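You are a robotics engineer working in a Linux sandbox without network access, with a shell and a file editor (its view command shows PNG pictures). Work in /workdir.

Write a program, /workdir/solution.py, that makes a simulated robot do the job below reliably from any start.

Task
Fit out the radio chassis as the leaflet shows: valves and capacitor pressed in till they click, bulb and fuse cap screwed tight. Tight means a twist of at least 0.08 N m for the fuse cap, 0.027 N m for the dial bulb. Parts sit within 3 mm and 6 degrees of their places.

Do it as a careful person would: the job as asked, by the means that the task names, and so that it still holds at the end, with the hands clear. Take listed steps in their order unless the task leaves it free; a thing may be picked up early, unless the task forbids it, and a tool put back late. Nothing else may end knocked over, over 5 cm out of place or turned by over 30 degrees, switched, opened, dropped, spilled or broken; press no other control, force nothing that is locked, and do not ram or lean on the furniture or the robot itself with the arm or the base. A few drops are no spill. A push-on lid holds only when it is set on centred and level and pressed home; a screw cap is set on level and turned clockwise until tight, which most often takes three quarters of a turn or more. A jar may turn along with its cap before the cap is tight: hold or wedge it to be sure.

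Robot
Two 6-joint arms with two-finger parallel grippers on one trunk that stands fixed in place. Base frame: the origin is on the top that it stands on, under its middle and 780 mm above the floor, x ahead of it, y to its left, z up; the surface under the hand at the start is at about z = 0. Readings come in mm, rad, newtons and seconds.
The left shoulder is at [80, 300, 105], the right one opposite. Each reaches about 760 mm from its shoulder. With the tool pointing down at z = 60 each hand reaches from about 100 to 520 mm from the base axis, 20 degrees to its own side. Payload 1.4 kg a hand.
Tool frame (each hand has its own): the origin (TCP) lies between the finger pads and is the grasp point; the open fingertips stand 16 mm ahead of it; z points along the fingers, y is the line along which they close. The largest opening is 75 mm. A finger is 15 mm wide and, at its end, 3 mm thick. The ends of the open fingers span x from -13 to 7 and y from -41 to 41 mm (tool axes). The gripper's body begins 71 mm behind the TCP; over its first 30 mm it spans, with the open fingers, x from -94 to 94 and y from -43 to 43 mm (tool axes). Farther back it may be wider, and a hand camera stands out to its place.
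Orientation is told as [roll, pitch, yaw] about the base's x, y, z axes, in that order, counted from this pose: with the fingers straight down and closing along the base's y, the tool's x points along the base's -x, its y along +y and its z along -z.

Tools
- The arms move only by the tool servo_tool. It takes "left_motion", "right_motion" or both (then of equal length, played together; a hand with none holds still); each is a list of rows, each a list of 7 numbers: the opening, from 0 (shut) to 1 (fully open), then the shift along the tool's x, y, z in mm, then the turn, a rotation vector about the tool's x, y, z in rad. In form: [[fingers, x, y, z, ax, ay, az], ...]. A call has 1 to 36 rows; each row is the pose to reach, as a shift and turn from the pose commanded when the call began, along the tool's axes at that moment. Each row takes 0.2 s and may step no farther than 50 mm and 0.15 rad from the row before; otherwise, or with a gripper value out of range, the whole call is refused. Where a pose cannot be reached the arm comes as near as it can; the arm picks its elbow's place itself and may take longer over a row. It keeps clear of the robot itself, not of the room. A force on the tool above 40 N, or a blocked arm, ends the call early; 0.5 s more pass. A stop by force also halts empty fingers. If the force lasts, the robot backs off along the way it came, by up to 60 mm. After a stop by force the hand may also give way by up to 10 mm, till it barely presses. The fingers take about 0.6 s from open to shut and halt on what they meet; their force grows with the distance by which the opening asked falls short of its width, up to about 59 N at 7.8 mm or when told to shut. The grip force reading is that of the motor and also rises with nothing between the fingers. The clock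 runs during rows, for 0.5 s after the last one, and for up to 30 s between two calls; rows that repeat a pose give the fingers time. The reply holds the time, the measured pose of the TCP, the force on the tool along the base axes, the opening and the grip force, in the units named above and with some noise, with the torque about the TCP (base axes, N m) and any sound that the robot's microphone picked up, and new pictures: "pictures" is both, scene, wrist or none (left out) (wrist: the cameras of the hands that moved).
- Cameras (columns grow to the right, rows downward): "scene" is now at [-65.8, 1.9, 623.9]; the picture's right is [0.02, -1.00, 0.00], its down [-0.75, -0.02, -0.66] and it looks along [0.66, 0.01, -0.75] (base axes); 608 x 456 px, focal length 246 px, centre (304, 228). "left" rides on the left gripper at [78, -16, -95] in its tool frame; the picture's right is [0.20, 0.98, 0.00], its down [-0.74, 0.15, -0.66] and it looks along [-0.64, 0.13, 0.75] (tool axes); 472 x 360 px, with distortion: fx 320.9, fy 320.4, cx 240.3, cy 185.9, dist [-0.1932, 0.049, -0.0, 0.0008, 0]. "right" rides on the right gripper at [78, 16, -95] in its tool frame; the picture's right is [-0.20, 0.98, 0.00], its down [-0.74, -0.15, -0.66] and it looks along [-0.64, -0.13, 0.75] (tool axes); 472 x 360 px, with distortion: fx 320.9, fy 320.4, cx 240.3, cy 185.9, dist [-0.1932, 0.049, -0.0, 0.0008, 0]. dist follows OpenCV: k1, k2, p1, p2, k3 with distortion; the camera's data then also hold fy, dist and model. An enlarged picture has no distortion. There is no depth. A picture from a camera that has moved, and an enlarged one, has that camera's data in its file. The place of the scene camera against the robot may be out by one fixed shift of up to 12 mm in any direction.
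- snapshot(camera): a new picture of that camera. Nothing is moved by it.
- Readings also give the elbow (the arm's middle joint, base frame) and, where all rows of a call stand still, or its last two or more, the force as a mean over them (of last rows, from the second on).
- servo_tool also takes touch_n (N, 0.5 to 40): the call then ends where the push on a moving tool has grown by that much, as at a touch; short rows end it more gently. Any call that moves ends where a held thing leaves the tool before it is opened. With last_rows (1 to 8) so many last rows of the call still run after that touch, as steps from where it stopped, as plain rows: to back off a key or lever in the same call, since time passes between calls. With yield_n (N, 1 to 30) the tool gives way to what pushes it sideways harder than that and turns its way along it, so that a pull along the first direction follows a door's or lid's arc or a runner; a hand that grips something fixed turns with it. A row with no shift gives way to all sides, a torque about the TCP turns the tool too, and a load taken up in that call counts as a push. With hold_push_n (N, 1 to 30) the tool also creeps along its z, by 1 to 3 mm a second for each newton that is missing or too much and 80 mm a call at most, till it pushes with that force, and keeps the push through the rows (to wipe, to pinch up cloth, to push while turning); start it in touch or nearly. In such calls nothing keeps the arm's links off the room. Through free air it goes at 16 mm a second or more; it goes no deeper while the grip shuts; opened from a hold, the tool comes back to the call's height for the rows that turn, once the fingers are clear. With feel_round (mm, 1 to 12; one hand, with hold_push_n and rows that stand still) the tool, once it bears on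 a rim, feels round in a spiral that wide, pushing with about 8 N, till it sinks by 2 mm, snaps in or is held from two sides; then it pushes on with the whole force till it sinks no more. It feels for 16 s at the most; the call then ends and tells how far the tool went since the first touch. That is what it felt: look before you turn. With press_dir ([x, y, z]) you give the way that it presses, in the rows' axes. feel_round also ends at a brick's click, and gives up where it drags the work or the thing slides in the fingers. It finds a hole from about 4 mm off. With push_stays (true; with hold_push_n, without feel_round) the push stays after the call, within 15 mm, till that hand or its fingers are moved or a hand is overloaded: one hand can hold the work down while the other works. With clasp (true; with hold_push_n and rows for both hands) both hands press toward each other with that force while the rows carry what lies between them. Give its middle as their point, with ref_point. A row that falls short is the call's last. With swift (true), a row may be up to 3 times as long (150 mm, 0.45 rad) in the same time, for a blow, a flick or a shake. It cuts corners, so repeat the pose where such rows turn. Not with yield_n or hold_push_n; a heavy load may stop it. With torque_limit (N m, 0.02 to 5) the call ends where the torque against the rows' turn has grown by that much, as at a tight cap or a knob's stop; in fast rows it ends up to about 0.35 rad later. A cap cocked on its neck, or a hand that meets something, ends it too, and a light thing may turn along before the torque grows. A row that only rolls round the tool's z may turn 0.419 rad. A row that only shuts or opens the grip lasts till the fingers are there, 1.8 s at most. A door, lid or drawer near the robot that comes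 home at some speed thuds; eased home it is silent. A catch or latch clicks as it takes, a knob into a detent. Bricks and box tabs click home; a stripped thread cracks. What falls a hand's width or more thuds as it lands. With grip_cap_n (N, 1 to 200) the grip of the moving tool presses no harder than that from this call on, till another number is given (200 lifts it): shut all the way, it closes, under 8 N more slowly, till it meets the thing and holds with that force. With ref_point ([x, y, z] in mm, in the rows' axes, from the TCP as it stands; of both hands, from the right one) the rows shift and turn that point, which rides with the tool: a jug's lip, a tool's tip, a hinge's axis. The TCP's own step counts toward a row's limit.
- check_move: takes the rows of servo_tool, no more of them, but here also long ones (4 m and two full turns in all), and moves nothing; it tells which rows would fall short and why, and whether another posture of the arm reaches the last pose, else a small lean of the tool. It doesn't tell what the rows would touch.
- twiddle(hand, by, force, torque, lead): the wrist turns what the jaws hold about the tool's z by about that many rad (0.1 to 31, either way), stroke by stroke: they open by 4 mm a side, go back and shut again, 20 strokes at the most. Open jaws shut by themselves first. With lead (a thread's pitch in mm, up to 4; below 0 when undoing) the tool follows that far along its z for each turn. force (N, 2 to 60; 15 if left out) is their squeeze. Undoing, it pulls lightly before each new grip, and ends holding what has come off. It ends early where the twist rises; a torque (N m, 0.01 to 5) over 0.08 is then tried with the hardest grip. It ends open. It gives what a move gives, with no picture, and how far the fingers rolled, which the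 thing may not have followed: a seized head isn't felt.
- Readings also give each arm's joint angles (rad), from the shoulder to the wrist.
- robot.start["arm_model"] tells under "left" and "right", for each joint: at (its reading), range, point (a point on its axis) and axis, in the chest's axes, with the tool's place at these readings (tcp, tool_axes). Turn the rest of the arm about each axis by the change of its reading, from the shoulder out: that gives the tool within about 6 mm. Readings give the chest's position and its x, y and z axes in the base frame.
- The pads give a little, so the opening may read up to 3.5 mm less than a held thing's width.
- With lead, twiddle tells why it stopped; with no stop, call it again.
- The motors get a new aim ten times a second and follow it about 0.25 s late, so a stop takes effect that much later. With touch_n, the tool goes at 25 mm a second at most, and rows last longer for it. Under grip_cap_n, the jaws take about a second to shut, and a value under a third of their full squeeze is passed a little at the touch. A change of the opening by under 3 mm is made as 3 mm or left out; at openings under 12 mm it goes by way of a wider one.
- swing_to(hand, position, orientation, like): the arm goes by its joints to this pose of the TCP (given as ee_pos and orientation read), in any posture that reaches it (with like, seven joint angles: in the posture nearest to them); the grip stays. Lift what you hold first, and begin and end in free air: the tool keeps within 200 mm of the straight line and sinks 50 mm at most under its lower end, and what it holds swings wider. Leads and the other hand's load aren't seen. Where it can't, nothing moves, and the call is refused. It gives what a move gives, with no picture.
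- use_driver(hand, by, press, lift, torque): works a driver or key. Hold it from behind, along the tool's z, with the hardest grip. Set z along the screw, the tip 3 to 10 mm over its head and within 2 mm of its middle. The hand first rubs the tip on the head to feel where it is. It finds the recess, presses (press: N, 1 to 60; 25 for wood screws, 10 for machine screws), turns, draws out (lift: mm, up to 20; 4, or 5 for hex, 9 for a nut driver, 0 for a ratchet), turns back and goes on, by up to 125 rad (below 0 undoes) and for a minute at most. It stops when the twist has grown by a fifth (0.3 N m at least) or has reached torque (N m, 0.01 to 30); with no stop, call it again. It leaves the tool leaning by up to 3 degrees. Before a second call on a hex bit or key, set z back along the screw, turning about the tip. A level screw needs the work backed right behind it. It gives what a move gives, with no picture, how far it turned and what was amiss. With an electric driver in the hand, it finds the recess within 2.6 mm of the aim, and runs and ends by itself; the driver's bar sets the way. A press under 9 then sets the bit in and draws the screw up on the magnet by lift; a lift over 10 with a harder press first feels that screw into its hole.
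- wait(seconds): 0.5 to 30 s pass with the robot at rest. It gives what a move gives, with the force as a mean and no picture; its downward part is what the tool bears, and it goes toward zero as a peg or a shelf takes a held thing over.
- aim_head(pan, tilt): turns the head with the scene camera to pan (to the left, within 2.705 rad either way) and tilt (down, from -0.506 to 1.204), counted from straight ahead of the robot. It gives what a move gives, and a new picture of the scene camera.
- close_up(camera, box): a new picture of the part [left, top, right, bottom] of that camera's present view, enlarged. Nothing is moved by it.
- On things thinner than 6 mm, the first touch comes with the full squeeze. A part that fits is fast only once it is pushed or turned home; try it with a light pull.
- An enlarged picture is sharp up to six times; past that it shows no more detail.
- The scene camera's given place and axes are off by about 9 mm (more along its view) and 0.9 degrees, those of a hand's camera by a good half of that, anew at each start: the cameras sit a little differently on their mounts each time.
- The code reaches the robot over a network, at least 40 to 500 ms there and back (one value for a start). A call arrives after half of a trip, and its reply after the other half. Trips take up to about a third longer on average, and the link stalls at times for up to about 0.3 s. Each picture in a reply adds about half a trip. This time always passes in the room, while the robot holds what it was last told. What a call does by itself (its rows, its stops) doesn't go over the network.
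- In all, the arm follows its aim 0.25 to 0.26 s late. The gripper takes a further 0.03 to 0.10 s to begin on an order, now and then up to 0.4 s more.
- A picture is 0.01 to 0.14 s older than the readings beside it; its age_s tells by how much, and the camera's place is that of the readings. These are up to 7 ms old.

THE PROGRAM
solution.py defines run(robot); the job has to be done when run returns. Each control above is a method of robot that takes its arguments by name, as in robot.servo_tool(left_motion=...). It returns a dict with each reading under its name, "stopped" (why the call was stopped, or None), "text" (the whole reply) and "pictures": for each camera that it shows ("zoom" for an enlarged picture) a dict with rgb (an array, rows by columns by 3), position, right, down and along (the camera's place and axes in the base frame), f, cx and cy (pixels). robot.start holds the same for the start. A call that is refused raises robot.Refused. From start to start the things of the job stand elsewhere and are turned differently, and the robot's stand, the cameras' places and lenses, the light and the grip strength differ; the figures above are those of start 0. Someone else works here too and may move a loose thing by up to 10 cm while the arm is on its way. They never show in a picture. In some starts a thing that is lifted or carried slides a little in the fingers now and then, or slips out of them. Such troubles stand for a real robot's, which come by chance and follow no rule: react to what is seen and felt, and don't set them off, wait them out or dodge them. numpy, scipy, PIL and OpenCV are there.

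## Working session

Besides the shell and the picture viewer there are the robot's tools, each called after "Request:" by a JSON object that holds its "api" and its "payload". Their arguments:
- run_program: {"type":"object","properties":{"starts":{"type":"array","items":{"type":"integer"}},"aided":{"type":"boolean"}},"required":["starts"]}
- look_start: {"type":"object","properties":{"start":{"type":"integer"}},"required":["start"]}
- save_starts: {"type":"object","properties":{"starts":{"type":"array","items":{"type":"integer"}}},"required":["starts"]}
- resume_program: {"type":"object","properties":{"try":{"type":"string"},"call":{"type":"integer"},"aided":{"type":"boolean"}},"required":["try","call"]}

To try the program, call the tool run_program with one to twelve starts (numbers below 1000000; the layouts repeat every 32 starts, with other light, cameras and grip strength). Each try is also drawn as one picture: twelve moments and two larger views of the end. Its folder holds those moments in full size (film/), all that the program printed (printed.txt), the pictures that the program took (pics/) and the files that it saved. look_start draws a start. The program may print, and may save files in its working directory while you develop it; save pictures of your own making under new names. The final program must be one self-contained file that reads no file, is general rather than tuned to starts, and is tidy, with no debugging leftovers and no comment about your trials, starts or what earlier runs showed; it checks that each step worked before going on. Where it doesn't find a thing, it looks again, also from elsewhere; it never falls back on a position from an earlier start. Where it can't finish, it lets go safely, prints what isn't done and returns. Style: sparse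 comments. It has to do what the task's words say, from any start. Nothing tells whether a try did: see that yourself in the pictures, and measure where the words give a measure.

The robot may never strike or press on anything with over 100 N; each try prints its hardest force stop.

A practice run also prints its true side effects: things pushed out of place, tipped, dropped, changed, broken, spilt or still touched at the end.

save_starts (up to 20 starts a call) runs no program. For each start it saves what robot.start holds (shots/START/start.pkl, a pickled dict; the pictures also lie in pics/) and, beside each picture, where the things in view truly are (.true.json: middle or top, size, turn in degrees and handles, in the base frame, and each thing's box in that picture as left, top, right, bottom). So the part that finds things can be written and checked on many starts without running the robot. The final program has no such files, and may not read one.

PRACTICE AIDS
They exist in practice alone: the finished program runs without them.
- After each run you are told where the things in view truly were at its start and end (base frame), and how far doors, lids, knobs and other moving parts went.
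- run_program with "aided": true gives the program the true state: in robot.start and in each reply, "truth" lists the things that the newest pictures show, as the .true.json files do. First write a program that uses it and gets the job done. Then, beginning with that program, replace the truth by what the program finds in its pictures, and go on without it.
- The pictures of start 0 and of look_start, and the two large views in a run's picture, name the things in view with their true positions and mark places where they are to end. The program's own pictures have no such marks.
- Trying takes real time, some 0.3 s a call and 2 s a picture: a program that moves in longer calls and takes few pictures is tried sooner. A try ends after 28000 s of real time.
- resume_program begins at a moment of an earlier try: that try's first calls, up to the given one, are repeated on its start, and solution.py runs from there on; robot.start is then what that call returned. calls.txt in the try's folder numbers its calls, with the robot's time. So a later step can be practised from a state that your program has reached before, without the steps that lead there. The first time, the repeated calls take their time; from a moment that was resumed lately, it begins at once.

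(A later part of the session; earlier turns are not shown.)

```bash
cd /workdir && cat src/plan.py src/look.py src/bench.py src/dev.py
```

```text
# ---------------------------------------------------------------- planning

class Trouble(Exception):
    pass


class Part:
    def __init__(self, kind, T):
        self.kind, self.T, self.socket, self.level = kind, T, None, 3

    @property
    def middle(self):
        return (self.T @ self.kind.middle)[:3, 3]


def route(arm, goal, solids, held=None):
    """Joint angles to pass on the way to the goal."""
    solids = solids + FLOORS
    start, opening = arm.q, max(arm.opening, 0 if held else arm.grip * FULL)
    ends = arm.gaps(np.array([start, goal]), opening, solids, held, 16)
    tips = arm.tool_at(np.array([start, goal]))[:, :3, 3]
    weights, known = np.array([1, 1.5, 1, 0.5, 0.3, 0.2]), {}

    def free(a, b, slope):
        key = (a.tobytes(), b.tobytes(), slope)
        if key not in known:
            q = np.linspace(a, b, int(np.abs((b - a) * [1, 1, 1, 0.7, 0.5, 0.3]).max() / 0.025) + 2)
            away = np.linalg.norm(arm.tool_at(q)[:, None, :3, 3] - tips, axis=-1)
            need = np.minimum(15, (np.minimum(ends, 4) - 1.5 + slope * away).min(1))
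            known[key] = np.all(arm.gaps(q, opening, solids, held, 16) >= need)
        return known[key]

    def raised(q, up, back):
        return np.clip(q + [0, -up - 0.75 * back, back, 0, 0, 0], arm.lo + 0.1, arm.hi - 0.1) if up or back else q

    def length(path):
        return np.linalg.norm(np.diff(path, axis=0) * weights, axis=1).sum()

    lifts = [(0, 0), (0.08, 0), (0.18, 0), (0.3, 0), (0.45, 0), (0.15, 0.25), (0.35, 0.35), (0.6, 0.5), (0.1, -0.25), (0.2, -0.5)]
    for path in sorted(([start, raised(start, *a), raised(goal, *b), goal] for a in lifts for b in lifts), key=length):
        if all(free(path[k], path[k + 1], 0.15) for k in (0, 2, 1)):
            return path[1:]
    rng, trees = np.random.default_rng(0), [[[start]], [[goal]]]
    for k in range(600):
        aim = rng.normal((start, goal)[k % 2], 0.3 / weights ** 0.5) if k % 4 < 2 else rng.uniform(arm.lo, arm.hi)
        tree, other = trees[k % 2], trees[1 - k % 2]
        branch = min(tree, key=lambda b: length([b[-1], aim]))
        q = branch[-1] + (np.clip(aim, arm.lo + 0.1, arm.hi - 0.1) - branch[-1]) * rng.uniform(0.1, 0.6)
        if free(branch[-1], q, 0.05):
            tree.append(branch + [q])
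            back = min(other, key=lambda b: length([b[-1], q]))
            if free(q, back[-1], 0.05):
                return (tree[-1] + back[::-1])[::1 - 2 * (k % 2)][1:]
    raise Trouble('no way for the %s arm' % arm.hand)


def floor_at(x, y):
    on_board = (np.abs(x) < BOARD_BOX[1][0]) & (np.abs(y) < BOARD_BOX[1][1])
    return np.where((np.abs(x) < BODY[1][0]) & (np.abs(y) < BODY[1][1]), PLATE, np.where(on_board, BOARD, 0))


def resting(kind, x, y, yaw, tilt):
    """The part's pose with its middle over this spot, just touching the floor."""
    T = about(2, yaw) @ about(1, tilt) @ inv(kind.middle)
    return shift([x, y, floor_at(x, y) - apply(T, kind.block.points)[:, 2].min()]) @ T


def hold_of(height, tilt, depth):
    """The part's pose in the hand: gripped at this height, the tool tilted off its axis, so far toward the tips."""
    return shift([0, 0, depth]) @ about(1, np.pi + np.radians(tilt)) @ shift([0, 0, -height])


def grip_width(kind, hold):
    return kind.width(apply(inv(hold), [0, 0, 6])[2])


def cost_of(arm, stations, solids):
    """For alternatives that each pass the stations (tool poses, opening), how awkward they are."""
    angles = [arm.joints_for(T) for T, _ in stations]
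    room = np.min([arm.room(q) for q in angles], 0)
    cost = np.where(room > 0.04, 2 * np.maximum(0, 1 - room / 0.3) ** 2 + 0.25 * np.abs(angles[0][:, 4:]).sum(1), np.inf)
    gap = np.full(len(cost), 12.0)
    for q, (_, opening) in zip(angles, stations):
        ok = np.isfinite(cost) & (gap > 0)
        if ok.any():
            gap[ok] = np.minimum(gap[ok], arm.gaps(q[ok], opening, solids, floors=FLOORS))
    return np.where(gap > 0, cost + 5 * (1 - gap / 12) ** 2, np.inf)


def reach_costs(arm, kind, places, holds, solids, rise=30, taking=True):
    """For each place of the part and each hold, the cost and the tool pose of the best way round to stand."""
    upright = abs(places[0][2, 2]) > 0.8
    spins = np.arange(0, 6.28, np.pi / (2 if kind.square else 12 if upright else 18))
    if kind.square and taking and not upright:
        spins = (spins[:, None] + [-0.3, -0.15, 0, 0.15, 0.3]).ravel()
    tools = np.array(places)[:, None, None] @ about(2, spins) @ inv(np.array(holds))[:, None]
    cost = np.full(tools.shape[:3], np.inf)
    widths = np.ceil([grip_width(kind, hold) for hold in holds])
    for width in set(widths):
        chosen = (tools[..., 2, 2] < -0.2) & (np.abs(tools[..., 2, 1]) < 0.6) & (widths == width)[:, None]
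        T, free, back = tools[chosen], width + (10 if taking else 7), 50 if taking else 30
        if len(T):
            stations = [(T @ shift([0, 0, -share * back]), free) for share in (0, 0.5, 1)] + [(shift(rise * UP) @ T, width)]
            cost[chosen] = (12 if kind.square else 5) * np.abs(T[:, 2, 1]) + cost_of(arm, stations, solids)
    return cost.min(2), np.take_along_axis(tools, cost.argmin(2)[..., None, None, None], 2)[:, :, 0]


class Move:
    """One carry: the arm takes the part with the tool at pick, and brings it within so many carries of its seat."""

    def __init__(self, cost, arm, hold, pick, level):
        self.cost, self.arm, self.hold, self.pick, self.level = cost, arm, hold, pick, level


class Plan:
    """The way of one part to its seat: laid anew, stood up and set in, as far as these are needed."""

    HOP = 2.5

    def __init__(self, arms, part, seat, solids):
        self.arms, self.part, self.kind, self.seat, self.solids = arms, part, part.kind, seat, solids
        self.stages = {}

    def holds(self, tilts, heights, depths):
        """Holds with their drawbacks."""
        chosen = [(h, t, d) for t in tilts for h in heights for d in depths]
        return (np.array([hold_of(*c) for c in chosen]),
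                np.array([0.4 * list(heights).index(h) + 0.15 * (d - 6) + (0.04 * abs(t - 18) if abs(t) < 45 else 0) for h, t, d in chosen]))

    def spots(self, room, count):
        xy = [(x, y) for x in np.arange(-270, -139, 32) for y in np.arange(-330, 331, 33)]
        xy += [(x, s * y) for x in (-70, -25, 20, 65) for y in (225, 275, 325) for s in (1, -1)]
        P = np.array([[x, y, floor_at(x, y) + 10] for x, y in xy], np.float32)
        gap = np.min([solid.distance(P) for solid in self.solids], 0)
        gap = np.minimum(gap, np.abs((np.abs(P[:, :2]) - BOARD_BOX[1][:2]).max(1)) + 18)
        cost = np.linalg.norm(P - self.part.middle, axis=1) / 200 + np.hypot(P[:, 0] + 170, P[:, 1]) / 100 - np.minimum(gap, 110) / 30
        chosen = []
        for k in np.argsort(cost):
            if gap[k] > room and len(chosen) < count and all(np.hypot(*np.subtract(xy[k], c)) > 40 for c in chosen):
                chosen.append(xy[k])
        return chosen

    def stage(self, level):
        """The poses that are so many carries from the seat, and what the rest of the way costs from each."""
        kind = self.kind
        if level == 0:
            return [self.seat], np.zeros(1)
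        if level not in self.stages:
            if level == 1:
                spots = PLATE_SPOTS if kind.length < 40 else self.spots(40, 16)
                poses = [resting(kind, x, y, yaw, 0) for x, y in spots for yaw in ((0, 0.5, 1) if kind.square else (0,))]
                holds, drawbacks = self.holds([10, 20, 30, 40], kind.grips, [6])
            else:
                poses = [resting(kind, x, y, yaw, np.pi / 2) for x, y in self.spots(kind.length / 2 + 25, 6)
                         for yaw in np.arange(0, 6.28, np.pi / 4)]
                holds, drawbacks = self.holds([-48, 55, 62, 70], kind.grips[:1], [np.clip(20 - kind.radius, 9, 13)])
            rest = np.full(len(poses), np.inf if self.seat is not None or level > 1 else 0)
            for arm in self.arms if poses and np.isinf(rest).all() else []:
                onward = self.puts(arm, holds, level - 1)[0].min(0, initial=np.inf) + drawbacks
                ok = np.isfinite(onward)
                if ok.any():
                    rest = np.minimum(rest, (reach_costs(arm, kind, poses, holds[ok], self.solids)[0] + onward[ok]).min(1) + self.HOP)
            keep = np.flatnonzero(np.isfinite(rest))
            self.stages[level] = [poses[k] for k in keep], rest[keep]
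        return self.stages[level]

    def puts(self, arm, holds, level):
        """For each pose of that stage and each hold, the cost from there on and the tool's pose."""
        poses, rest = self.stage(level)
        if not poses:
            return np.zeros((0, len(holds))), None
        cost, tools = reach_costs(arm, self.kind, poses, holds, self.solids, 30 if level else self.kind.rise, False)
        return cost + rest[:, None], tools

    def best_put(self, arm, hold, levels):
        """Where to take the part as it now sits in the hand: the stage, the part's pose and the tool's."""
        for level in levels:
            cost, tools = self.puts(arm, [hold], level)
            if np.isfinite(cost).any():
                return level, self.stage(level)[0][cost.argmin()], tools[cost.argmin(), 0]
        raise Trouble('no place to set the %s down' % self.kind.name)

    def first_move(self, enough):
        """The best first carry; one that leads farther from the seat than `enough` only if there is no other."""
        kind, best, T = self.kind, None, self.part.T
        tilts = np.r_[-125, -110, -100:-75:10, -70, -62, -55, -48, -40:45:10, 48, 55, 62, 70, 80:105:10, 110, 125]
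        heights = kind.grips + ([kind.length / 2] if abs(T[2, 2]) < 0.8 and kind.width(kind.length / 2) > 2 * kind.radius - 0.5 else [])
        depths = [6] if abs(T[2, 2]) > 0.8 and kind.length > 40 else [6, 9, 11.5, 13]
        holds, drawbacks = self.holds(tilts, heights, depths)
        each = len(heights) * len(depths)
        picks = [[a[0] for a in reach_costs(arm, kind, [T], holds, self.solids)] for arm in self.arms]
        for level, fitting in enumerate([(tilts >= 0) & (tilts <= 40), np.abs(tilts) <= 80, np.abs(tilts) > 45]):
            if (level == 0 and (self.seat is None or T[2, 2] < 0.8)) or (best and (best.cost < 5 + 3 * level or level > enough)):
                continue
            for arm, (taking, tools) in zip(self.arms, picks):
                taking = np.where(np.repeat(fitting, each), taking + drawbacks, np.inf)
                order = np.argsort(taking, kind='stable')
                order = [k for k in order if np.isfinite(taking[k])]
                if level:
                    order = [k for i, k in enumerate(order) if sum(j // each == k // each for j in order[:i]) < 3 - level][:14 - 4 * level]
                if order:
                    cost = self.puts(arm, holds[order], level)[0].min(0, initial=np.inf) + taking[order]
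                    if cost.min() < (best.cost if best else np.inf):
                        k = order[cost.argmin()]
                        best = Move(cost.min(), arm, holds[k], tools[k], level)
        return best


# ---------------------------------------------------------------- fitting what is known to pictures

def visible(view, contour, T, bodies=()):
    """The contour without what the hands and these bodies hide."""
    def rest(eye, step):
        P, tangent = contour(eye, step)
        keep = ~hidden(apply(T, P), view.T[:3, 3], list(view.covers) + list(bodies), 0.5)
        return P[keep], tangent[keep]
    return rest


def seek_chassis(view):
    """Tries places of the chassis all over the table, and sets the view's place by the best."""
    spots = np.array([[x, y, 0] for x in np.arange(320.0, 461, 5) for y in np.arange(-170.0, 171, 5)])
    P, tangent = chassis_edges(view.T[:3, 3] - spots.mean(0), 12)
    best = (-np.inf, np.eye(4))
    for turn in about(2, np.arange(-0.3, 0.31, 0.03)):
        uv, ahead = (view.project(apply(turn, points) + spots[:, None]) for points in (P, P + 0.1 * tangent))
        score = view.edge_support(uv, ahead - uv, 2).mean(1)
        if score.max() > best[0]:
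            best = (score.max(), shift(spots[score.argmax()]) @ turn)
    view.T, view.covers = inv(best[1]) @ view.T, []


def turn_onto_chassis(view, span):
    """Turns the view to where the chassis' edges fit best."""
    P, tangent = chassis_edges(view.T[:3, 3], 6)
    P, tangent = apply(inv(view.T), P), tangent @ view.T[:3, :3]
    keep = view.shows(view.pixels(P), -30) & (P[:, 2] > 20)
    P, tangent = P[keep], tangent[keep]
    angles, rolls = np.arange(-span, span + 1e-6, 0.013), round(span / 0.06)
    best = (-np.inf, np.eye(3))
    for roll in np.arange(-rolls, rolls + 1) * 0.035:
        for pitch in angles:
            turns = Rot.from_rotvec([[pitch, yaw, roll] for yaw in angles]).as_matrix()
            uv, ahead = view.pixels(P @ turns), view.pixels((P + 0.1 * tangent) @ turns)
            score = ((view.edge_support(uv, ahead - uv, 2) - 0.4) * view.shows(uv)).sum(1)
            if score.max() > best[0]:
                best = (score.max(), turns[score.argmax()])
    view.T = view.T @ pose(best[1], [0, 0, 0])


def locate(views, widths, spread, bodies=(), marks=chassis_edges):
    """Sets the place of views from one camera by the chassis in them."""
    T = views[0].T
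    fit = Fit([(view, visible(view, marks, np.eye(4), bodies)) for view in views],
              lambda x: [inv(T @ shifted(x))] * len(views), lambda x: x / np.repeat(spread, 3), np.zeros(6), widths, 3.0)
    for view in views:
        view.T = T @ shifted(fit.x)
    return fit


def fit_part(kind, T, views, spread, widths, bodies=()):
    """Fits the part near the pose T; spread holds the likely shifts and turns along the chassis' axes."""
    middle = T @ kind.middle

    def at(x):
        return pose(rot(x[3:]) @ middle[:3, :3], middle[:3, 3] + x[:3]) @ inv(kind.middle)

    backs = [inv(view.T) for view in views]
    fit = Fit([(view, visible(view, kind.contour, T, bodies)) for view in views], lambda x: np.array(backs) @ at(x),
              lambda x: np.r_[x / spread, 0 if kind.square else 1e3 * x[3:] @ T[:3, 2]], np.zeros(6), widths, 1.5)
    fit.T = at(fit.x)
    return fit


# ---------------------------------------------------------------- the robot at its table

# x, y, z, azimuth, lean and roll of the left tool for looks at the chassis
SIGHTING_POSES = [(-70, 90, 210, -0.6, 0.4, 0), (-100, 30, 180, 0, 0.3, 0), (-40, 120, 180, -1.2, 0.3, 0),
                  (-220, 110, 170, -0.4, 0.05, 0), (-210, -60, 170, -0.3, 0.3, 0.8), (-60, 260, 190, -1.4, 0.3, 0),
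                  (-40, 90, 185, -0.6, 0.3, 0.9), (-60, 40, 180, -0.6, 0.35, -0.9), (-60, 30, 170, -0.6, 0.65, 0)]
# spots of the table's left half, each with the side from which the hand's camera looks at it
SURVEY = [(-160, 70, 0, 120), (-160, 250, -60, -100), (-150, 430, 0, -100), (-20, 440, -40, 120), (-10, 260, -40, 140),
          (110, 260, -60, 120), (120, 420, -150, -130), (110, 460, -100, 90)]


class Bench:
    """The arms and cameras, and what is known of the things on the table."""

    def __init__(self, robot):
        self.robot = robot
        self.arms = [Arm(robot, 'left'), Arm(robot, 'right')]
        self.parts, self.clutter = [], []
        self.stand = self.eye = self.head = None

    def solids(self, *skip):
        neck = Solid(self.stand @ shift([0, 0, 300]), [55, 300])
        return FIXTURES + self.clutter + [neck] + [p.kind.solid(p.T) for p in self.parts if p not in skip]

    def bodies(self, *skip):
        return [(p.kind.block, p.T) for p in self.parts if p not in skip]

    def cover(self, *skip):
        return [(block, np.eye(4)) for block in CHASSIS] + self.bodies(*skip)

    def scene(self, points):
        pic = self.head
        box = box_round(apply(inv(self.eye), points), pic['f'], (pic['cx'], pic['cy']), pic['rgb'].shape[1::-1])
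        view = View(self.robot.close_up(camera='scene', box=box)['pictures']['zoom'])
        view.T = self.eye
        view.covers = [cover for arm in self.arms for cover in hand_covers(arm.T, arm.opening)]
        return view

    def go(self, arm, T):
        other = self.arms[arm.side > 0]
        arm.nudge = np.eye(4)
        path = route(arm, arm.joints_for(T), self.solids(arm.load) + other.solids(), arm.load and (arm.load.kind, arm.hold))
        if not arm.follow(path):
            raise Trouble('the %s arm was stopped: %s' % (arm.hand, arm.reply['stopped']))

    def park(self, *arms):
        for arm in arms or self.arms:
            if np.linalg.norm(arm.T[:3, 3] - arm.rest[:3, 3]) > 40:
                self.go(arm, arm.rest)

    def set_up(self):
        for arm in self.arms:
            arm.follow(arm.joints_for(np.array([pose(heading(0, 0.4), [380, arm.side * 300, 220]), arm.rest])))
        self.find_chassis()
        for arm in self.arms:
            arm.stand = self.stand
        for arm in self.arms:
            self.calibrate(arm)
            self.park(arm)

    def find_chassis(self):
        for pan, tilt in [(0.0, 0.9), (0.0, 0.8), (0.2, 0.9), (-0.2, 0.9)]:
            self.head = self.robot.aim_head(pan=pan, tilt=tilt)['pictures']['scene']
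            given = self.eye = camera_pose(self.head)
            view = self.scene(corners([260, -340, 0], [520, 340, 100]))
            seek_chassis(view)
            if locate([view], [5, 4, 3, 2, 1], (15, 0.05)).score > 0.5:
                self.eye = view.T
                self.sight_head((15, 0.05))
                self.stand = shift(self.eye[:3, 3]) @ about(2, twist_of(self.eye @ inv(given))[5]) @ shift(-given[:3, 3])
                self.stand[2, 3] = 0
                return
        raise Trouble('the chassis was not found')

    def sight_head(self, spread):
        views = [self.scene(corners([-80, y - 85, 54], [80, y + 85, 64])) for y in (-85, 85)]
        locate(views, [2, 1, 0.5, 0.5], spread, self.bodies())
        self.eye = views[0].T

    def calibrate(self, arm):
        views, s = [], arm.side
        for x, y, z, azimuth, lean, roll in SIGHTING_POSES:
            q = arm.joints_for(pose(heading(s * azimuth, lean, s * roll), [x, s * y + 0.3 * self.stand[1, 3], z]))
            if arm.room(q) < 0.03:
                continue
            arm.follow([q])
            view = arm.look()
            if len(views) < 5:
                turn_onto_chassis(view, 0.05 if views else 0.2)
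                view.covers = hand_covers(view.T @ inv(arm.lens), arm.opening)
            fit = locate([view], [5, 4, 3, 2, 1.5, 1, 0.6], (15, 0.05))
            self.note('sight', arm.hand, round(fit.score, 2), fit.count, twist_of(inv(view.tool @ arm.lens) @ view.T)[:3])
            if fit.score > 0.5:
                arm.add_sighting(view, fit.information)
                views.append(view)
        if len(views) < 3:
            raise Trouble('the %s hand could not see the chassis' % arm.hand)
        lens, views = arm.lens, views[-3:] + [arm.look((60, 90, 420, 340))]
        fit = Fit([(view, finger_edges(arm.opening)) for view in views], lambda x: [inv(lens @ shifted(x))] * len(views),
                  lambda x: x / np.repeat([3, 0.008], 3), np.zeros(6), [2, 1.5, 1, 0.6, 0.4])
        arm.finger_sighting = (inv(lens @ shifted(fit.x)), whitener(fit.information, 0.15, 0.001))
        arm.calibrate()

    def vantage(self, arm, spot, offset):
        """The tool's pose that has the spot in plain view, from as near as may be to that offset."""
        steps = np.array([[x, y, z] for x in (-120, -60, 0, 60) for y in (-60, 0, 60) for z in (-50, 0, 50)])
        sight = turn_to([0, -0.27, 1], UP) @ inv(arm.lens)
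        tools = np.vstack([shift(spot + way) @ turn_to(UP, -way) @ about(2, np.arange(24) * np.pi / 12) @ sight for way in offset + steps])
        cost = cost_of(arm, [(tools, FULL)], self.solids() + [box_solid([-900, -900, 0], [900, 900, 135])])
        cost += np.repeat(np.linalg.norm(steps, axis=1) / 30, 24) + 0.4 * np.abs(arm.joints_for(tools) - arm.q).sum(1)
        return tools[cost.argmin()] if np.isfinite(cost.min()) else None

    def peer(self, arm, spot, offset):
        tool = self.vantage(arm, np.array(spot, float), np.array(offset, float))
        if tool is None:
            return []
        arm.grip = 1.0
        self.go(arm, tool)
        return [arm.look()]

    def overview(self):
        self.park()
        return [self.scene(corners([-250, 0, 0], [200, side * 480, 60])) for side in (1, -1)]

    def hand_views(self):
        views = []
        for arm in self.arms:
            for x, y, dx, dy in SURVEY:
                views += self.peer(arm, [x, arm.side * y, 20], [dx, arm.side * dy, 300])
            self.park(arm)
        return views


import pickle as _pk, time as _tm, os as _os, traceback as _tb
class Spy:
    """development only: logs every call"""
    def __init__(self, robot):
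        self._r = robot; self.Refused = robot.Refused; self.start = robot.start
        self.log = [('start', {}, self._slim(robot.start), '')]; self.note = ''; self.extra = []
    def _slim(self, r):
        d = {k: v for k, v in r.items() if k != 'pictures'}
        d['pictures'] = {c: {k: v for k, v in p.items() if k != 'rgb'} for c, p in (r.get('pictures') or {}).items()}
        return d
    def __getattr__(self, name):
        f = getattr(self._r, name)
        def g(**kw):
            r = f(**kw)
            self.log.append((name, kw, self._slim(r), self.note))
            return r
        return g
    def save(self):
        _pk.dump(self.log, open('log.pkl', 'wb')); _pk.dump(self.extra, open('extra.pkl', 'wb'))
TRUE_NAMES = {'dial bulb': BULB, 'fuse cartridge': FUSE, 'blue capacitor': CAPACITOR, **{k.name: k for k in KINDS}}
def _note(self, *words, arm=None, draw=None, keep=None):
    np.set_printoptions(precision=2, suppress=True, linewidth=250)
    n = len(self.robot.log) - 1; text = ' '.join(str(round(w, 2) if isinstance(w, float) else w) for w in words)
    if arm: text += ' | F %s M %s o %.1f g %.0f %s %s' % (arm.reading('contact_force'), arm.reading('torque'), arm.opening, arm.reading('gripper_force'), (arm.reply['stopped'] or '').split('; the commanded')[0][:120], arm.heard())
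    open('notes.txt', 'a').write('%d %s\n' % (n, text))
    if keep is not None: self.robot.extra.append((n, words[0], keep))
    if draw:
        v, kind, T = draw; im = np.clip(v.rgb, 0, 255).astype(np.uint8).copy(); P, _ = kind.contour(apply(inv(T), v.T[:3, 3]), 2)
        self.robot.extra.append((n, words[0], dict(view=v.T, kind=kind.name, T=T, tool=getattr(v, 'tool', None), parts=[(p.kind.name, p.T) for p in self.parts])))
        for u in v.project(apply(T, P)): cv2.circle(im, tuple(np.round(u).astype(int).tolist()), 0, (0, 255, 0), -1)
        cv2.imwrite('d%04d_%s.jpg' % (n, words[0].replace(' ', '_')), im[..., ::-1])
Bench.note = _note
```

```bash
cd /workdir && cat src/find.py data.py t_find.py t_plan.py build.sh lib.py
```

```text
# ---------------------------------------------------------------- finding the parts

AREA = ([-280, -520], [230, 520])


def grid(lo, hi, step):
    return np.stack(np.meshgrid(*(np.arange(a, b + 1e-6, step) for a, b in zip(lo, hi)), indexing='ij'), -1).reshape(-1, len(lo))


def board_hue(views):
    """The board's colour in these views of one camera; all other colours are told against it."""
    P = grid([-110, -370, BOARD], [110, 370, BOARD], 8)
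    found = []
    for view in views:
        uv = view.project(P)
        seen = view.shows(uv) & ~hidden(P, view.T[:3, 3], view.covers + FURNITURE, 3)
        found.append(view.lookup(view.hues(), uv[seen]))
    return np.median(np.vstack(found), 0)


def prepare(view, hue):
    """Sorts the pixels by colour, and notes how far the view reaches at each."""
    hues = view.hues() - hue.astype(np.float32)
    warmth, redness = hues[..., 1], hues[..., 2]
    maps = [np.min([np.minimum(hues[..., k] - lo, hi - hues[..., k]) / soft for k, ((lo, hi), soft) in
                    enumerate(zip(ranges, (0.3, 0.08, 0.08)))], 0) for ranges in COLOURS.values()]
    view.colours = np.stack([(255 * np.clip(m + 0.5, 0, 1)).astype(np.uint8) for m in maps], -1)
    view.bare = (warmth > -0.09) & (warmth < 0.55) & (np.abs(redness + 0.15 * warmth) < 0.11) & (hues[..., 0] > -1.0)
    rays = view.rays(grid([0.5, 0.5], [view.h, view.w], 2)[:, ::-1]) * view.f / 0.55
    share = np.ones(len(rays))
    for block, T in FURNITURE:
        share = np.minimum(share, block.entry(apply(inv(T), view.T[:3, 3]), rays @ T[:3, :3], 2))
    view.depth = cv2.resize((share * view.f / 0.55).reshape(-1, (view.w + 1) // 2).astype(np.int16), (view.w, view.h),
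                            interpolation=cv2.INTER_NEAREST)
    for block, T in view.covers:
        blank(view, block, T, 5)
    return view


def blank(view, block, T, border):
    """Takes what the body covers out of the view."""
    P = apply(inv(view.T) @ T, block.points)
    if P[:, 2].max() > 20:
        outline = [cv2.convexHull(np.round(view.pixels(np.maximum(P, [-np.inf, -np.inf, 5]))).astype(np.int32))]
        cv2.fillPoly(view.depth, outline, 0)
        cv2.polylines(view.depth, outline, True, 0, 2 * border)


class Stencil:
    """A few points of a kind's contour for each side from which it may be seen, to try many poses at once."""

    POINTS, SPOTS = 56, 10
    made = {}

    def __init__(self, kind):
        self.kind, found = kind, []
        for rise in np.radians(np.arange(-85, 90, 10)):
            for turn in np.radians(np.arange(-37.5, 45, 15) if kind.square else [0]):
                eye = apply(kind.middle @ about(2, turn) @ about(1, -rise), [400, 0, 0])
                P, tangent = kind.contour(eye, 1.0)
                order = np.cumsum(np.linalg.norm(np.cross(tangent, unit(eye - P)), axis=1))
                chosen = np.searchsorted(order, (np.arange(self.POINTS) + 0.5) / self.POINTS * order[-1])
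                found.append([P[chosen], tangent[chosen]])
        self.contours = np.array(found, np.float32)
        self.heights = (np.arange(self.SPOTS) + 0.5) / self.SPOTS * kind.length
        self.radii = np.interp(self.heights, *np.array(kind.outline).T)

    @classmethod
    def of(cls, kind):
        if kind not in cls.made:
            cls.made[kind] = cls(kind)
        return cls.made[kind]

    def tally(self, poses, view, edges):
        """For each pose, the sums of colour matches, of their weights, of edge matches and of theirs."""
        kind, T = self.kind, (inv(view.T) @ poses).astype(np.float32)
        eye = unit(np.einsum('kij,ki->kj', T[:, :3, :3], -apply(T, kind.middle[:3, 3])))
        rise, bearing = np.arcsin(eye[:, 2]), np.arctan2(eye[:, 1], eye[:, 0])
        across = unit(np.cross(T[:, :3, 3], T[:, :3, 2]))[:, None] * (-1) ** np.arange(self.SPOTS)[:, None]
        axis = T[:, None, :3, 3] + self.heights[:, None] * T[:, None, :3, 2]
        met = self.heights + self.radii * np.tan(rise)[:, None]
        colour = kind.colours[np.searchsorted(kind.borders, met)]
        row, column, weight = self.places(view, axis + 0.4 * self.radii[:, None] * across, kind.radius)
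        if 'metal' == list(COLOURS)[kind.colours[-1]]:
            # upright sides mirror the table
            weight = weight * np.where((poses[:, 2:3, 2] > 0.7) & (met < kind.length), 0.05, 1)
        inside = view.colours[row, column, colour]
        row, column, clear = self.places(view, axis + (kind.radius * (1 + 0.3 * kind.square) + 4) * across, kind.radius)
        sums = [((inside - 0.7 * clear * view.colours[row, column, colour]) * weight).mean(1) / 255, weight.mean(1)]
        if not edges:
            return sums + [0 * rise, 0 * rise]
        index, turn = np.clip(np.degrees(rise) / 10 + 9, 0, 17).astype(int), bearing
        if kind.square:
            turn = np.round(bearing / (np.pi / 2)) * np.pi / 2
            index = 6 * index + np.clip(np.degrees(bearing - turn) / 15 + 3, 0, 5).astype(int)
        P, tangent = np.moveaxis(self.contours[index] @ np.swapaxes(T[:, :3, :3] @ about(2, turn)[:, :3, :3].astype(np.float32), 1, 2)[:, None], 1, 0)
        P = P + T[:, None, :3, 3]
        d = tangent[..., :2] * P[..., 2:] - P[..., :2] * tangent[..., 2:]
        k = np.round(np.arctan2(d[..., 0], -d[..., 1]) * 12 / np.pi).astype(int) % 12
        row, column, weight = self.places(view, P, 4)
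        return sums + [(view.oriented(2)[row, column, k] * weight).mean(1) / 255, weight.mean(1)]

    @staticmethod
    def places(view, P, slack):
        uv = view.pixels(P)
        row, column = (np.clip(uv[..., k] + 0.5, 0, size - 1).astype(int) for k, size in ((1, view.h), (0, view.w)))
        return row, column, (view.shows(uv) & (P[..., 2] > 30) & (P[..., 2] < view.depth[row, column] + slack)).astype(np.float32)

    def match(self, poses, views, edges=True):
        """How well the colours and the edges agree with each pose, in 0..1, and how many views' worth show it."""
        sums, middles = np.zeros((4, len(poses))), apply(poses, self.kind.middle[:3, 3])
        for view in views:
            P = apply(inv(view.T), middles)
            near = np.flatnonzero(view.shows(view.pixels(P), -20) & (P[:, 2] > 30) & (P[:, 2] < view.f / 0.5))
            for chunk in np.array_split(near, len(near) // 2000 + 1) if len(near) else []:
                sums[:, chunk] += self.tally(poses[chunk], view, edges)
        return (sums[0] + 0.03) / (sums[1] + 0.15), (sums[2] + 0.06) / (sums[3] + 0.3), sums[3 if edges else 1]

    def score(self, poses, views):
        colour, edge, _ = self.match(poses, views)
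        return 0.35 * colour + 0.65 * edge

    def climb(self, T, views, spread, frame=np.eye(3), rounds=(1, 0.6, 0.35, 0.2), count=120):
        """The best pose round about, and its score; spread holds shifts and turns along the frame's axes."""
        rng, middle = np.random.default_rng(0), self.kind.middle
        for scale in rounds:
            x = rng.normal(size=(count, 2, 3)) * np.reshape(spread, (2, 3)) * scale @ frame.T
            x[0] = 0
            poses = np.tile(T @ middle, (count, 1, 1))
            poses[:, :3, :3], poses[:, :3, 3] = rot(x[:, 1]) @ poses[:, :3, :3], poses[:, :3, 3] + x[:, 0]
            poses = poses @ inv(middle)
            score = self.score(poses, views)
            T = poses[score.argmax()]
        return T, score.max()


def flipped(kind, T):
    return T @ kind.middle @ about(0, np.pi) @ inv(kind.middle)


def leeway(kind, T):
    """How a resting part may differ from a rough pose."""
    if abs(T[2, 2]) > 0.8:
        return np.array([3, 3, 0.8, 0.005, 0.005, 0.2])
    ends = apply(T, [[x, y, z] for x in (-12, 12) for y in (-12, 12) for z in (-5, kind.length + 5)])
    floors = floor_at(ends[:, 0], ends[:, 1])
    return np.array([3, 3, 1, 0.03, 0.03, 0.12] if floors.min() == floors.max() < PLATE else [3, 3, 4, 0.15, 0.15, 0.12])


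def candidates(kind, views, solids, area, count):
    """The likeliest resting poses of a part of this kind."""
    stencil, xy = Stencil.of(kind), grid(*area, 4.0)
    spots = np.c_[xy, floor_at(*xy.T)]
    found = []
    for tilt, turns in [(0, np.arange(0, 1.57, 0.26) if kind.square else [0]), (np.pi / 2, np.arange(0, 6.28, np.pi / 15))]:
        height = kind.radius if tilt else kind.length / 2
        shapes = shift(height * UP) @ about(2, np.array(turns, float)) @ about(1, tilt) @ inv(kind.middle)
        probes = [shift(spots) @ shape for shape in shapes[::8]]
        seeds = spots[np.max([stencil.match(poses, views, False)[0] for poses in probes], 0) > 0.35]
        seeds = seeds[np.min([solid.distance((seeds + height * UP).astype(np.float32)) for solid in solids], 0) > kind.radius - 7]
        if not len(seeds):
            continue
        scores = np.array([stencil.score(shift(seeds) @ shape, views) for shape in shapes])
        for _ in range(count):
            turn, k = np.unravel_index(scores.argmax(), scores.shape)
            if scores[turn, k] > 0.35:
                T = shift(seeds[k]) @ shapes[turn]
                found += [stencil.climb(way, views, leeway(kind, T)) for way in ([T, flipped(kind, T)] if tilt else [T])]
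            scores[:, np.linalg.norm(seeds - seeds[k], axis=1) < 15] = 0
    return sorted(found, key=lambda f: -f[1])


def appraise(kind, T, views, bodies):
    """Fits a rough pose to the views that show it; gives the pose and how far above the usual it scores."""
    stencil = Stencil.of(kind)
    views = [view for view in views if stencil.match(T[None], [view])[2][0] > 0.4]
    if not views:
        return T, -1.0
    T = fit_part(kind, T, views, leeway(kind, T), [2, 1, 0.6], bodies).T
    fits = [fit_part(kind, T, [view], np.r_[1, 1, 0.5, [0.01] * 3], [1, 0.6], bodies) for view in views]
    fine = np.average([fit.score for fit in fits], weights=[fit.count + 1 for fit in fits])
    return T, (fine + stencil.score(T[None], views)[0]) / 2 - kind.usual


def search(views, wanted, known, area=AREA):
    """Finds parts of the wanted kinds in what the known parts leave of the views."""
    wanted, parts, bodies, solids = list(wanted), [], list(FURNITURE), list(FIXTURES)

    def accept(part):
        bodies.append((part.kind.block, part.T))
        solids.append(part.kind.solid(part.T))
        for view in views:
            blank(view, *bodies[-1], 1)

    def fits_in(kind, T):
        balls = kind.balls()
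        return clearance([(apply(T, balls[:, :3])[None], balls[:, 3])], solids, 0)[0] > -7.5

    for part in known:
        accept(part)
    for _ in range(2):
        pool = []
        for kind in [kind for kind in KINDS if kind in wanted]:
            found = [f for f in candidates(kind, views, solids, area, 4 + 2 * wanted.count(kind)) if fits_in(kind, f[0])]
            pool += [(kind, *appraise(kind, T, views, bodies)) for T, score in found[:3 + 3 * wanted.count(kind)] if score > kind.usual - 0.15]
        while pool := [entry for entry in pool if entry[0] in wanted and entry[2] > -0.2 and fits_in(*entry[:2])]:
            kind, T, merit = max(pool, key=lambda entry: entry[2] + entry[0].radius * entry[0].length / 20000)
            if merit < -0.13:
                break
            parts.append(Part(kind, T))
            parts[-1].merit = merit
            wanted.remove(kind)
            accept(parts[-1])
            pool = [(k, *appraise(k, P, views, bodies)) if k in wanted and np.linalg.norm((P - T)[:3, 3]) < 130 and fits_in(k, P) else (k, P, m)
                    for k, P, m in pool]
    return parts


class Clutter:
    """Whatever else stands on the table: the room that no view shows bare table through."""

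    LO, HI, STEP = np.array([-250, -700, 2.5]), np.array([290, 650, 163]), 5.0

    def __init__(self, views, feet):
        shape = ((self.HI - self.LO) // self.STEP + 1).astype(int)
        free, foreign = np.zeros((2, *shape), np.uint8)
        xy = grid(self.LO[:2], self.HI[:2], self.STEP)
        bare = [cv2.morphologyEx(view.bare.astype(np.uint8), cv2.MORPH_OPEN, np.ones((3, 3))) > 0 for view in views]

        def votes(view, mask, z):
            P = apply(inv(view.T), np.c_[xy, np.full(len(xy), z)])
            row, column, seen = Stencil.places(view, P, 0)
            return (mask[row, column] & (seen > 0)).reshape(shape[:2])

        _, labels, stats, _ = cv2.connectedComponentsWithStats((sum(votes(v, b, 0) for v, b in zip(views, bare)) > 1).astype(np.uint8))
        top = np.zeros(shape[:2], np.uint8)
        cv2.fillPoly(top, [cv2.convexHull(cv2.findNonZero((labels == 1 + stats[1:, 4].argmax()).astype(np.uint8)))], 1)
        for view, mask in zip(views, bare):
            ends = view.on_plane(grid([0, 0], [view.h - 1, view.w - 1], 1)[:, ::-1], 0).reshape(view.h, view.w, 3)
            cells = np.clip((ends[..., :2] - self.LO[:2]) / self.STEP + 0.5, 0, shape[:2] - 1).astype(int)
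            strange = ~mask & (top[cells[..., 0], cells[..., 1]] > 0) & (view.depth >= view.depth.max())
            for k in range(shape[2]):
                free[..., k] += votes(view, mask, self.LO[2] + k * self.STEP)
                foreign[..., k] += votes(view, strange, self.LO[2] + k * self.STEP)
        taken = (foreign > 1) & (foreign > 4 * free)
        taken[..., :2] |= (floor_at(*xy.T) > 0).reshape(shape[0], -1, 1) & taken[..., 2:3]
        taken &= (np.linalg.norm(xy[:, None] - feet, axis=2).min(1) > 120).reshape(shape[0], -1, 1)
        taken = ndimage.binary_opening(np.logical_and.accumulate(taken, 2), np.ones((2, 2, 1)))
        self.heights = taken.sum(2) * self.STEP
        self.field = (ndimage.distance_transform_edt(~taken, self.STEP) - self.STEP / 2).astype(np.float32)
        self.give = 0.0

    def distance(self, P):
        inside = np.clip(P, self.LO, self.HI - 1)
        near = ndimage.map_coordinates(self.field, np.moveaxis((inside - self.LO) / self.STEP, -1, 0), order=1, mode='nearest')
        return near + np.linalg.norm(P - inside, axis=-1) + self.give
from lib import *
NAMES={'dial bulb':BULB,'fuse cartridge':FUSE,'blue capacitor':CAPACITOR,**{k.name:k for k in KINDS}}
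def survey(run):
    log,pics=load(run);extra=pickle.load(open('runs/%s/extra.pkl'%run,'rb'));by={e['i']:e for e in pics}
    views=[]
    for n,tag,k in extra:
        if tag in('scene','left','right'):
            v=View(pic(by[n]));v.T=k['T'];v.tag=tag;v.n=n
            bl=[FINGER[0],FINGER[0],FINGER[1],FINGER[1],PALM]*2;v.covers=list(zip(bl,k['covers']));v.camera=tag;views.append(v)
    cy=[o['centre'][1] for o in log[0][2]['truth'] if o['name']=='radio chassis'][0];th={}
    for l in log:
        for o in l[2].get('truth') or []:
            if o['name'] in NAMES:th[o['name'],tuple(o['centre'])]=o
    truth=[(NAMES[o['name']],np.array(o['centre'])-[390.3,cy,0],o['tilt'],o['yaw']) for o in th.values()]
    return views[:2],views[2:11],views[11:],truth
def img(v):return np.clip(v.rgb,0,255).astype(np.uint8).copy()
def draw(im,v,kind,T,col=(0,255,0)):
    P,_=kind.contour(apply(inv(T),v.T[:3,3]),2)
    for u in v.project(apply(T,P)):cv2.circle(im,tuple(np.round(u).astype(int).tolist()),0,col,-1)
def crop(v,c,half,size=120,im=None):
    u=v.project(c);s=v.f/np.linalg.norm(c-v.T[:3,3])*half
    M=np.array([[size/2/s,0,size/2-u[0]*size/2/s],[0,size/2/s,size/2-u[1]*size/2/s]])
    return cv2.warpAffine(img(v) if im is None else im,M,(size,size),flags=cv2.INTER_LINEAR)
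def sees(v,c,border=15):
    return v.shows(v.project(c),border) and apply(inv(v.T),c)[2]>50 and not hidden(c[None],v.T[:3,3],list(v.covers)+[(b,np.eye(4)) for b in CHASSIS],2)[0]
def ready(run):
    ov,hi,hand,truth=survey(run);gt=[(NAMES[n],T) for n,T in pickle.load(open('runs/%s/gt.pkl'%run,'rb'))] if os.path.exists('runs/%s/gt.pkl'%run) else None
    locate(ov+hi,[3,2,1],(4,.006),marks=landmarks)
    for v in hand:locate([v],[3,2,1],(2,.005),marks=landmarks)
    for cam in('scene','left','right'):
        vs=[v for v in ov+hand if v.tag==cam];h=board_hue(vs)
        for v in vs:prepare(v,h)
    return ov,hi,hand,truth,gt
from data import *
import time
ALL=KINDS+[SMALL,CAN]*2
for run in sys.argv[1:]:
    ov,hi,hand,truth,gt=ready(run);views=ov+hand;t=time.time()
    parts=search(views,ALL,[]);t1=time.time();out=[]
    for p in parts:
        k=p.kind;d,c,tilt=min((np.linalg.norm(c-p.middle),tuple(c),tilt) for kk,c,tilt,_ in truth if kk is k);w='%s %.2f'%(k.name[:3]+k.name[-1],p.merit)
        if d>2.5:w+=' OFF %.0f'%d
        e=np.degrees(np.arccos(p.T[2,2]))-tilt
        if abs(e)>4:w+=' TILT %.0f'%e
        if gt:
            G=min([G for kk,G in gt if kk is k],key=lambda G:np.linalg.norm((G@k.middle)[:3,3]-p.middle));a=np.degrees(angle_between(G[:3,2],p.T[:3,2]))
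            if a>6:w+=' AXIS %.0f'%a
        out.append(w)
    extra=pickle.load(open('runs/%s/extra.pkl'%run,'rb'));stand=extra[0][2]['stand']
    C=Clutter(views,apply(stand,[[60,300,0],[60,-300,0]])[:,:2])
    print(run,len(parts),'%.0f+%.0fs'%(t1-t,time.time()-t1),'; '.join(out),flush=True)
    pickle.dump(([(p.kind.name,p.T) for p in parts],C.field,C.heights),open('runs/%s/found.pkl'%run,'wb'))
    im=cv2.applyColorMap(np.clip(C.heights*2,0,255).astype(np.uint8),cv2.COLORMAP_JET)[...,::-1].copy();im[C.heights==0]=255;im=cv2.resize(im,None,fx=2.5,fy=2.5,interpolation=0)
    px=lambda P:np.round(((P[:,:2]-C.LO[:2])/5+.5)*2.5).astype(np.int32)[:,::-1].copy()
    for b,T in [(p.kind.block,p.T) for p in parts]+FURNITURE+[(Block(corners(*BOARD_BOX)),np.eye(4))]:cv2.polylines(im,[cv2.convexHull(px(apply(T,b.points)))],True,(0,0,0))
    Image.fromarray(im[::-1,::-1]).save('tmp/cl_%s.png'%run[-2:])
from layouts import *
import time
STEPS=[(BULB,'bulb'),(FUSE,'fuse'),(CAP,'fuse'),(LARGE,'large valve'),(CAPACITOR,'capacitor'),(RED,'red valve'),(SMALL,'left'),(SMALL,'middle'),(SMALL,'right'),(CAN,'left'),(CAN,'middle'),(CAN,'right'),(COPPER,'copper coil'),(SILVER,'silver coil')]
def setq(A,q):
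    T=A.reading_for(q);A.reply=dict(A.reply);A.reply[A.hand+'_ee_pos']=T[:3,3];A.reply[A.hand+'_orientation']=Rot.from_matrix(T[:3,:3]@DOWN).as_euler('xyz')
for s in map(int,sys.argv[1:]):
    arms,ps,W=layout(s,np.random.default_rng(s));parts=[Part(k,T) for k,T in ps];out=[];t0=time.time();tr=0
    home={A:A.joints_for(A.stand@pose(heading(A.side*0.35,0.75),[280,A.side*380,320])) for A in arms}
    for A in arms:setq(A,home[A])
    def solids(*skip): return FIXTURES+CLUTTER+[Solid(W@shift([0,0,300]),[55,300])]+[p.kind.solid(p.T) for p in parts if p not in skip]
    for kind,name in STEPS:
        seat=shift([*SOCKETS[name][:2],PLATE+.7+16*(kind is CAP)]);txt=kind.name[:3]+':'
        for hop in range(7):
            c=[p for p in parts if p.kind is kind and not p.socket]
            if not c: break
            ms=[(Plan(arms,p,seat,solids(p)).first_move(p.level-1),p) for p in c];ms=[x for x in ms if x[0]]
            if not ms:
                p=c[0];ok=None
                for n in sorted([n for n in parts if n is not p and not n.socket],key=lambda n:np.linalg.norm(n.middle-p.middle))[:4]:
                    if Plan(arms,p,seat,solids(p,n)).first_move(2):
                        m=Plan(arms,n,None,solids(n)).first_move(1)
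                        if m: ms=[(m,n)];txt+='[%s]'%n.kind.name[:3];break
                if not ms: txt+='FAIL';parts.remove(p);q=Part(kind,seat);q.socket=name;parts.append(q);break
            m,p=min(ms,key=lambda x:x[0].cost);A=m.arm;p.level=m.level if p.kind is kind else 3;_,m.goal,m.put=Plan(arms,p,seat if p.kind is kind else None,solids(p)).best_put(A,m.hold,[m.level]);w=grip_width(p.kind,m.hold)
            txt+='%s%d/%d(%.0f) '%(A.hand[0].upper(),m.level,np.degrees(np.arctan2(-m.hold[0,2],-m.hold[2,2])).round(),m.cost)
            O=arms[1-arms.index(A)];setq(O,home[O]);t=time.time()
            try:
                A.reply[A.hand+'_opening']=w+12;A.grip=(w+12)/75
                route(A,A.joints_for(m.pick@shift([0,0,-50])),solids()+O.solids());setq(A,A.joints_for(shift(30*UP)@m.pick));A.reply[A.hand+'_opening']=w
                route(A,A.joints_for(shift((30 if m.level else p.kind.rise)*UP)@m.put),solids(p)+O.solids(),(p.kind,m.hold));p.T=m.goal;setq(A,A.joints_for(m.put@shift([0,0,-30])));A.reply[A.hand+'_opening']=w+7;A.grip=0
                if m.level==0:route(A,home[A],solids()+O.solids());setq(A,home[A])
            except Trouble as e: txt+='NOROUTE ';p.T=m.goal;setq(A,home[A])
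            tr+=time.time()-t
            if m.level==0:p.socket=name;break
        out.append(txt)
    print(s,'%.0fs/%.0fs'%(time.time()-t0,tr),' '.join(out),flush=True)
#!/bin/sh
cd /workdir; cat src/kin.py src/vis.py src/model.py src/arm.py src/plan.py src/look.py src/find.py src/bench.py src/job.py src/dev.py "$@" > solution.py; python3 -m py_compile solution.py
from tools import *
for _f in ('kin','vis','model','arm','plan','look','find','bench','job'): exec(compile(open('/workdir/src/%s.py'%_f).read(),'/workdir/src/%s.py'%_f,'exec'))
```

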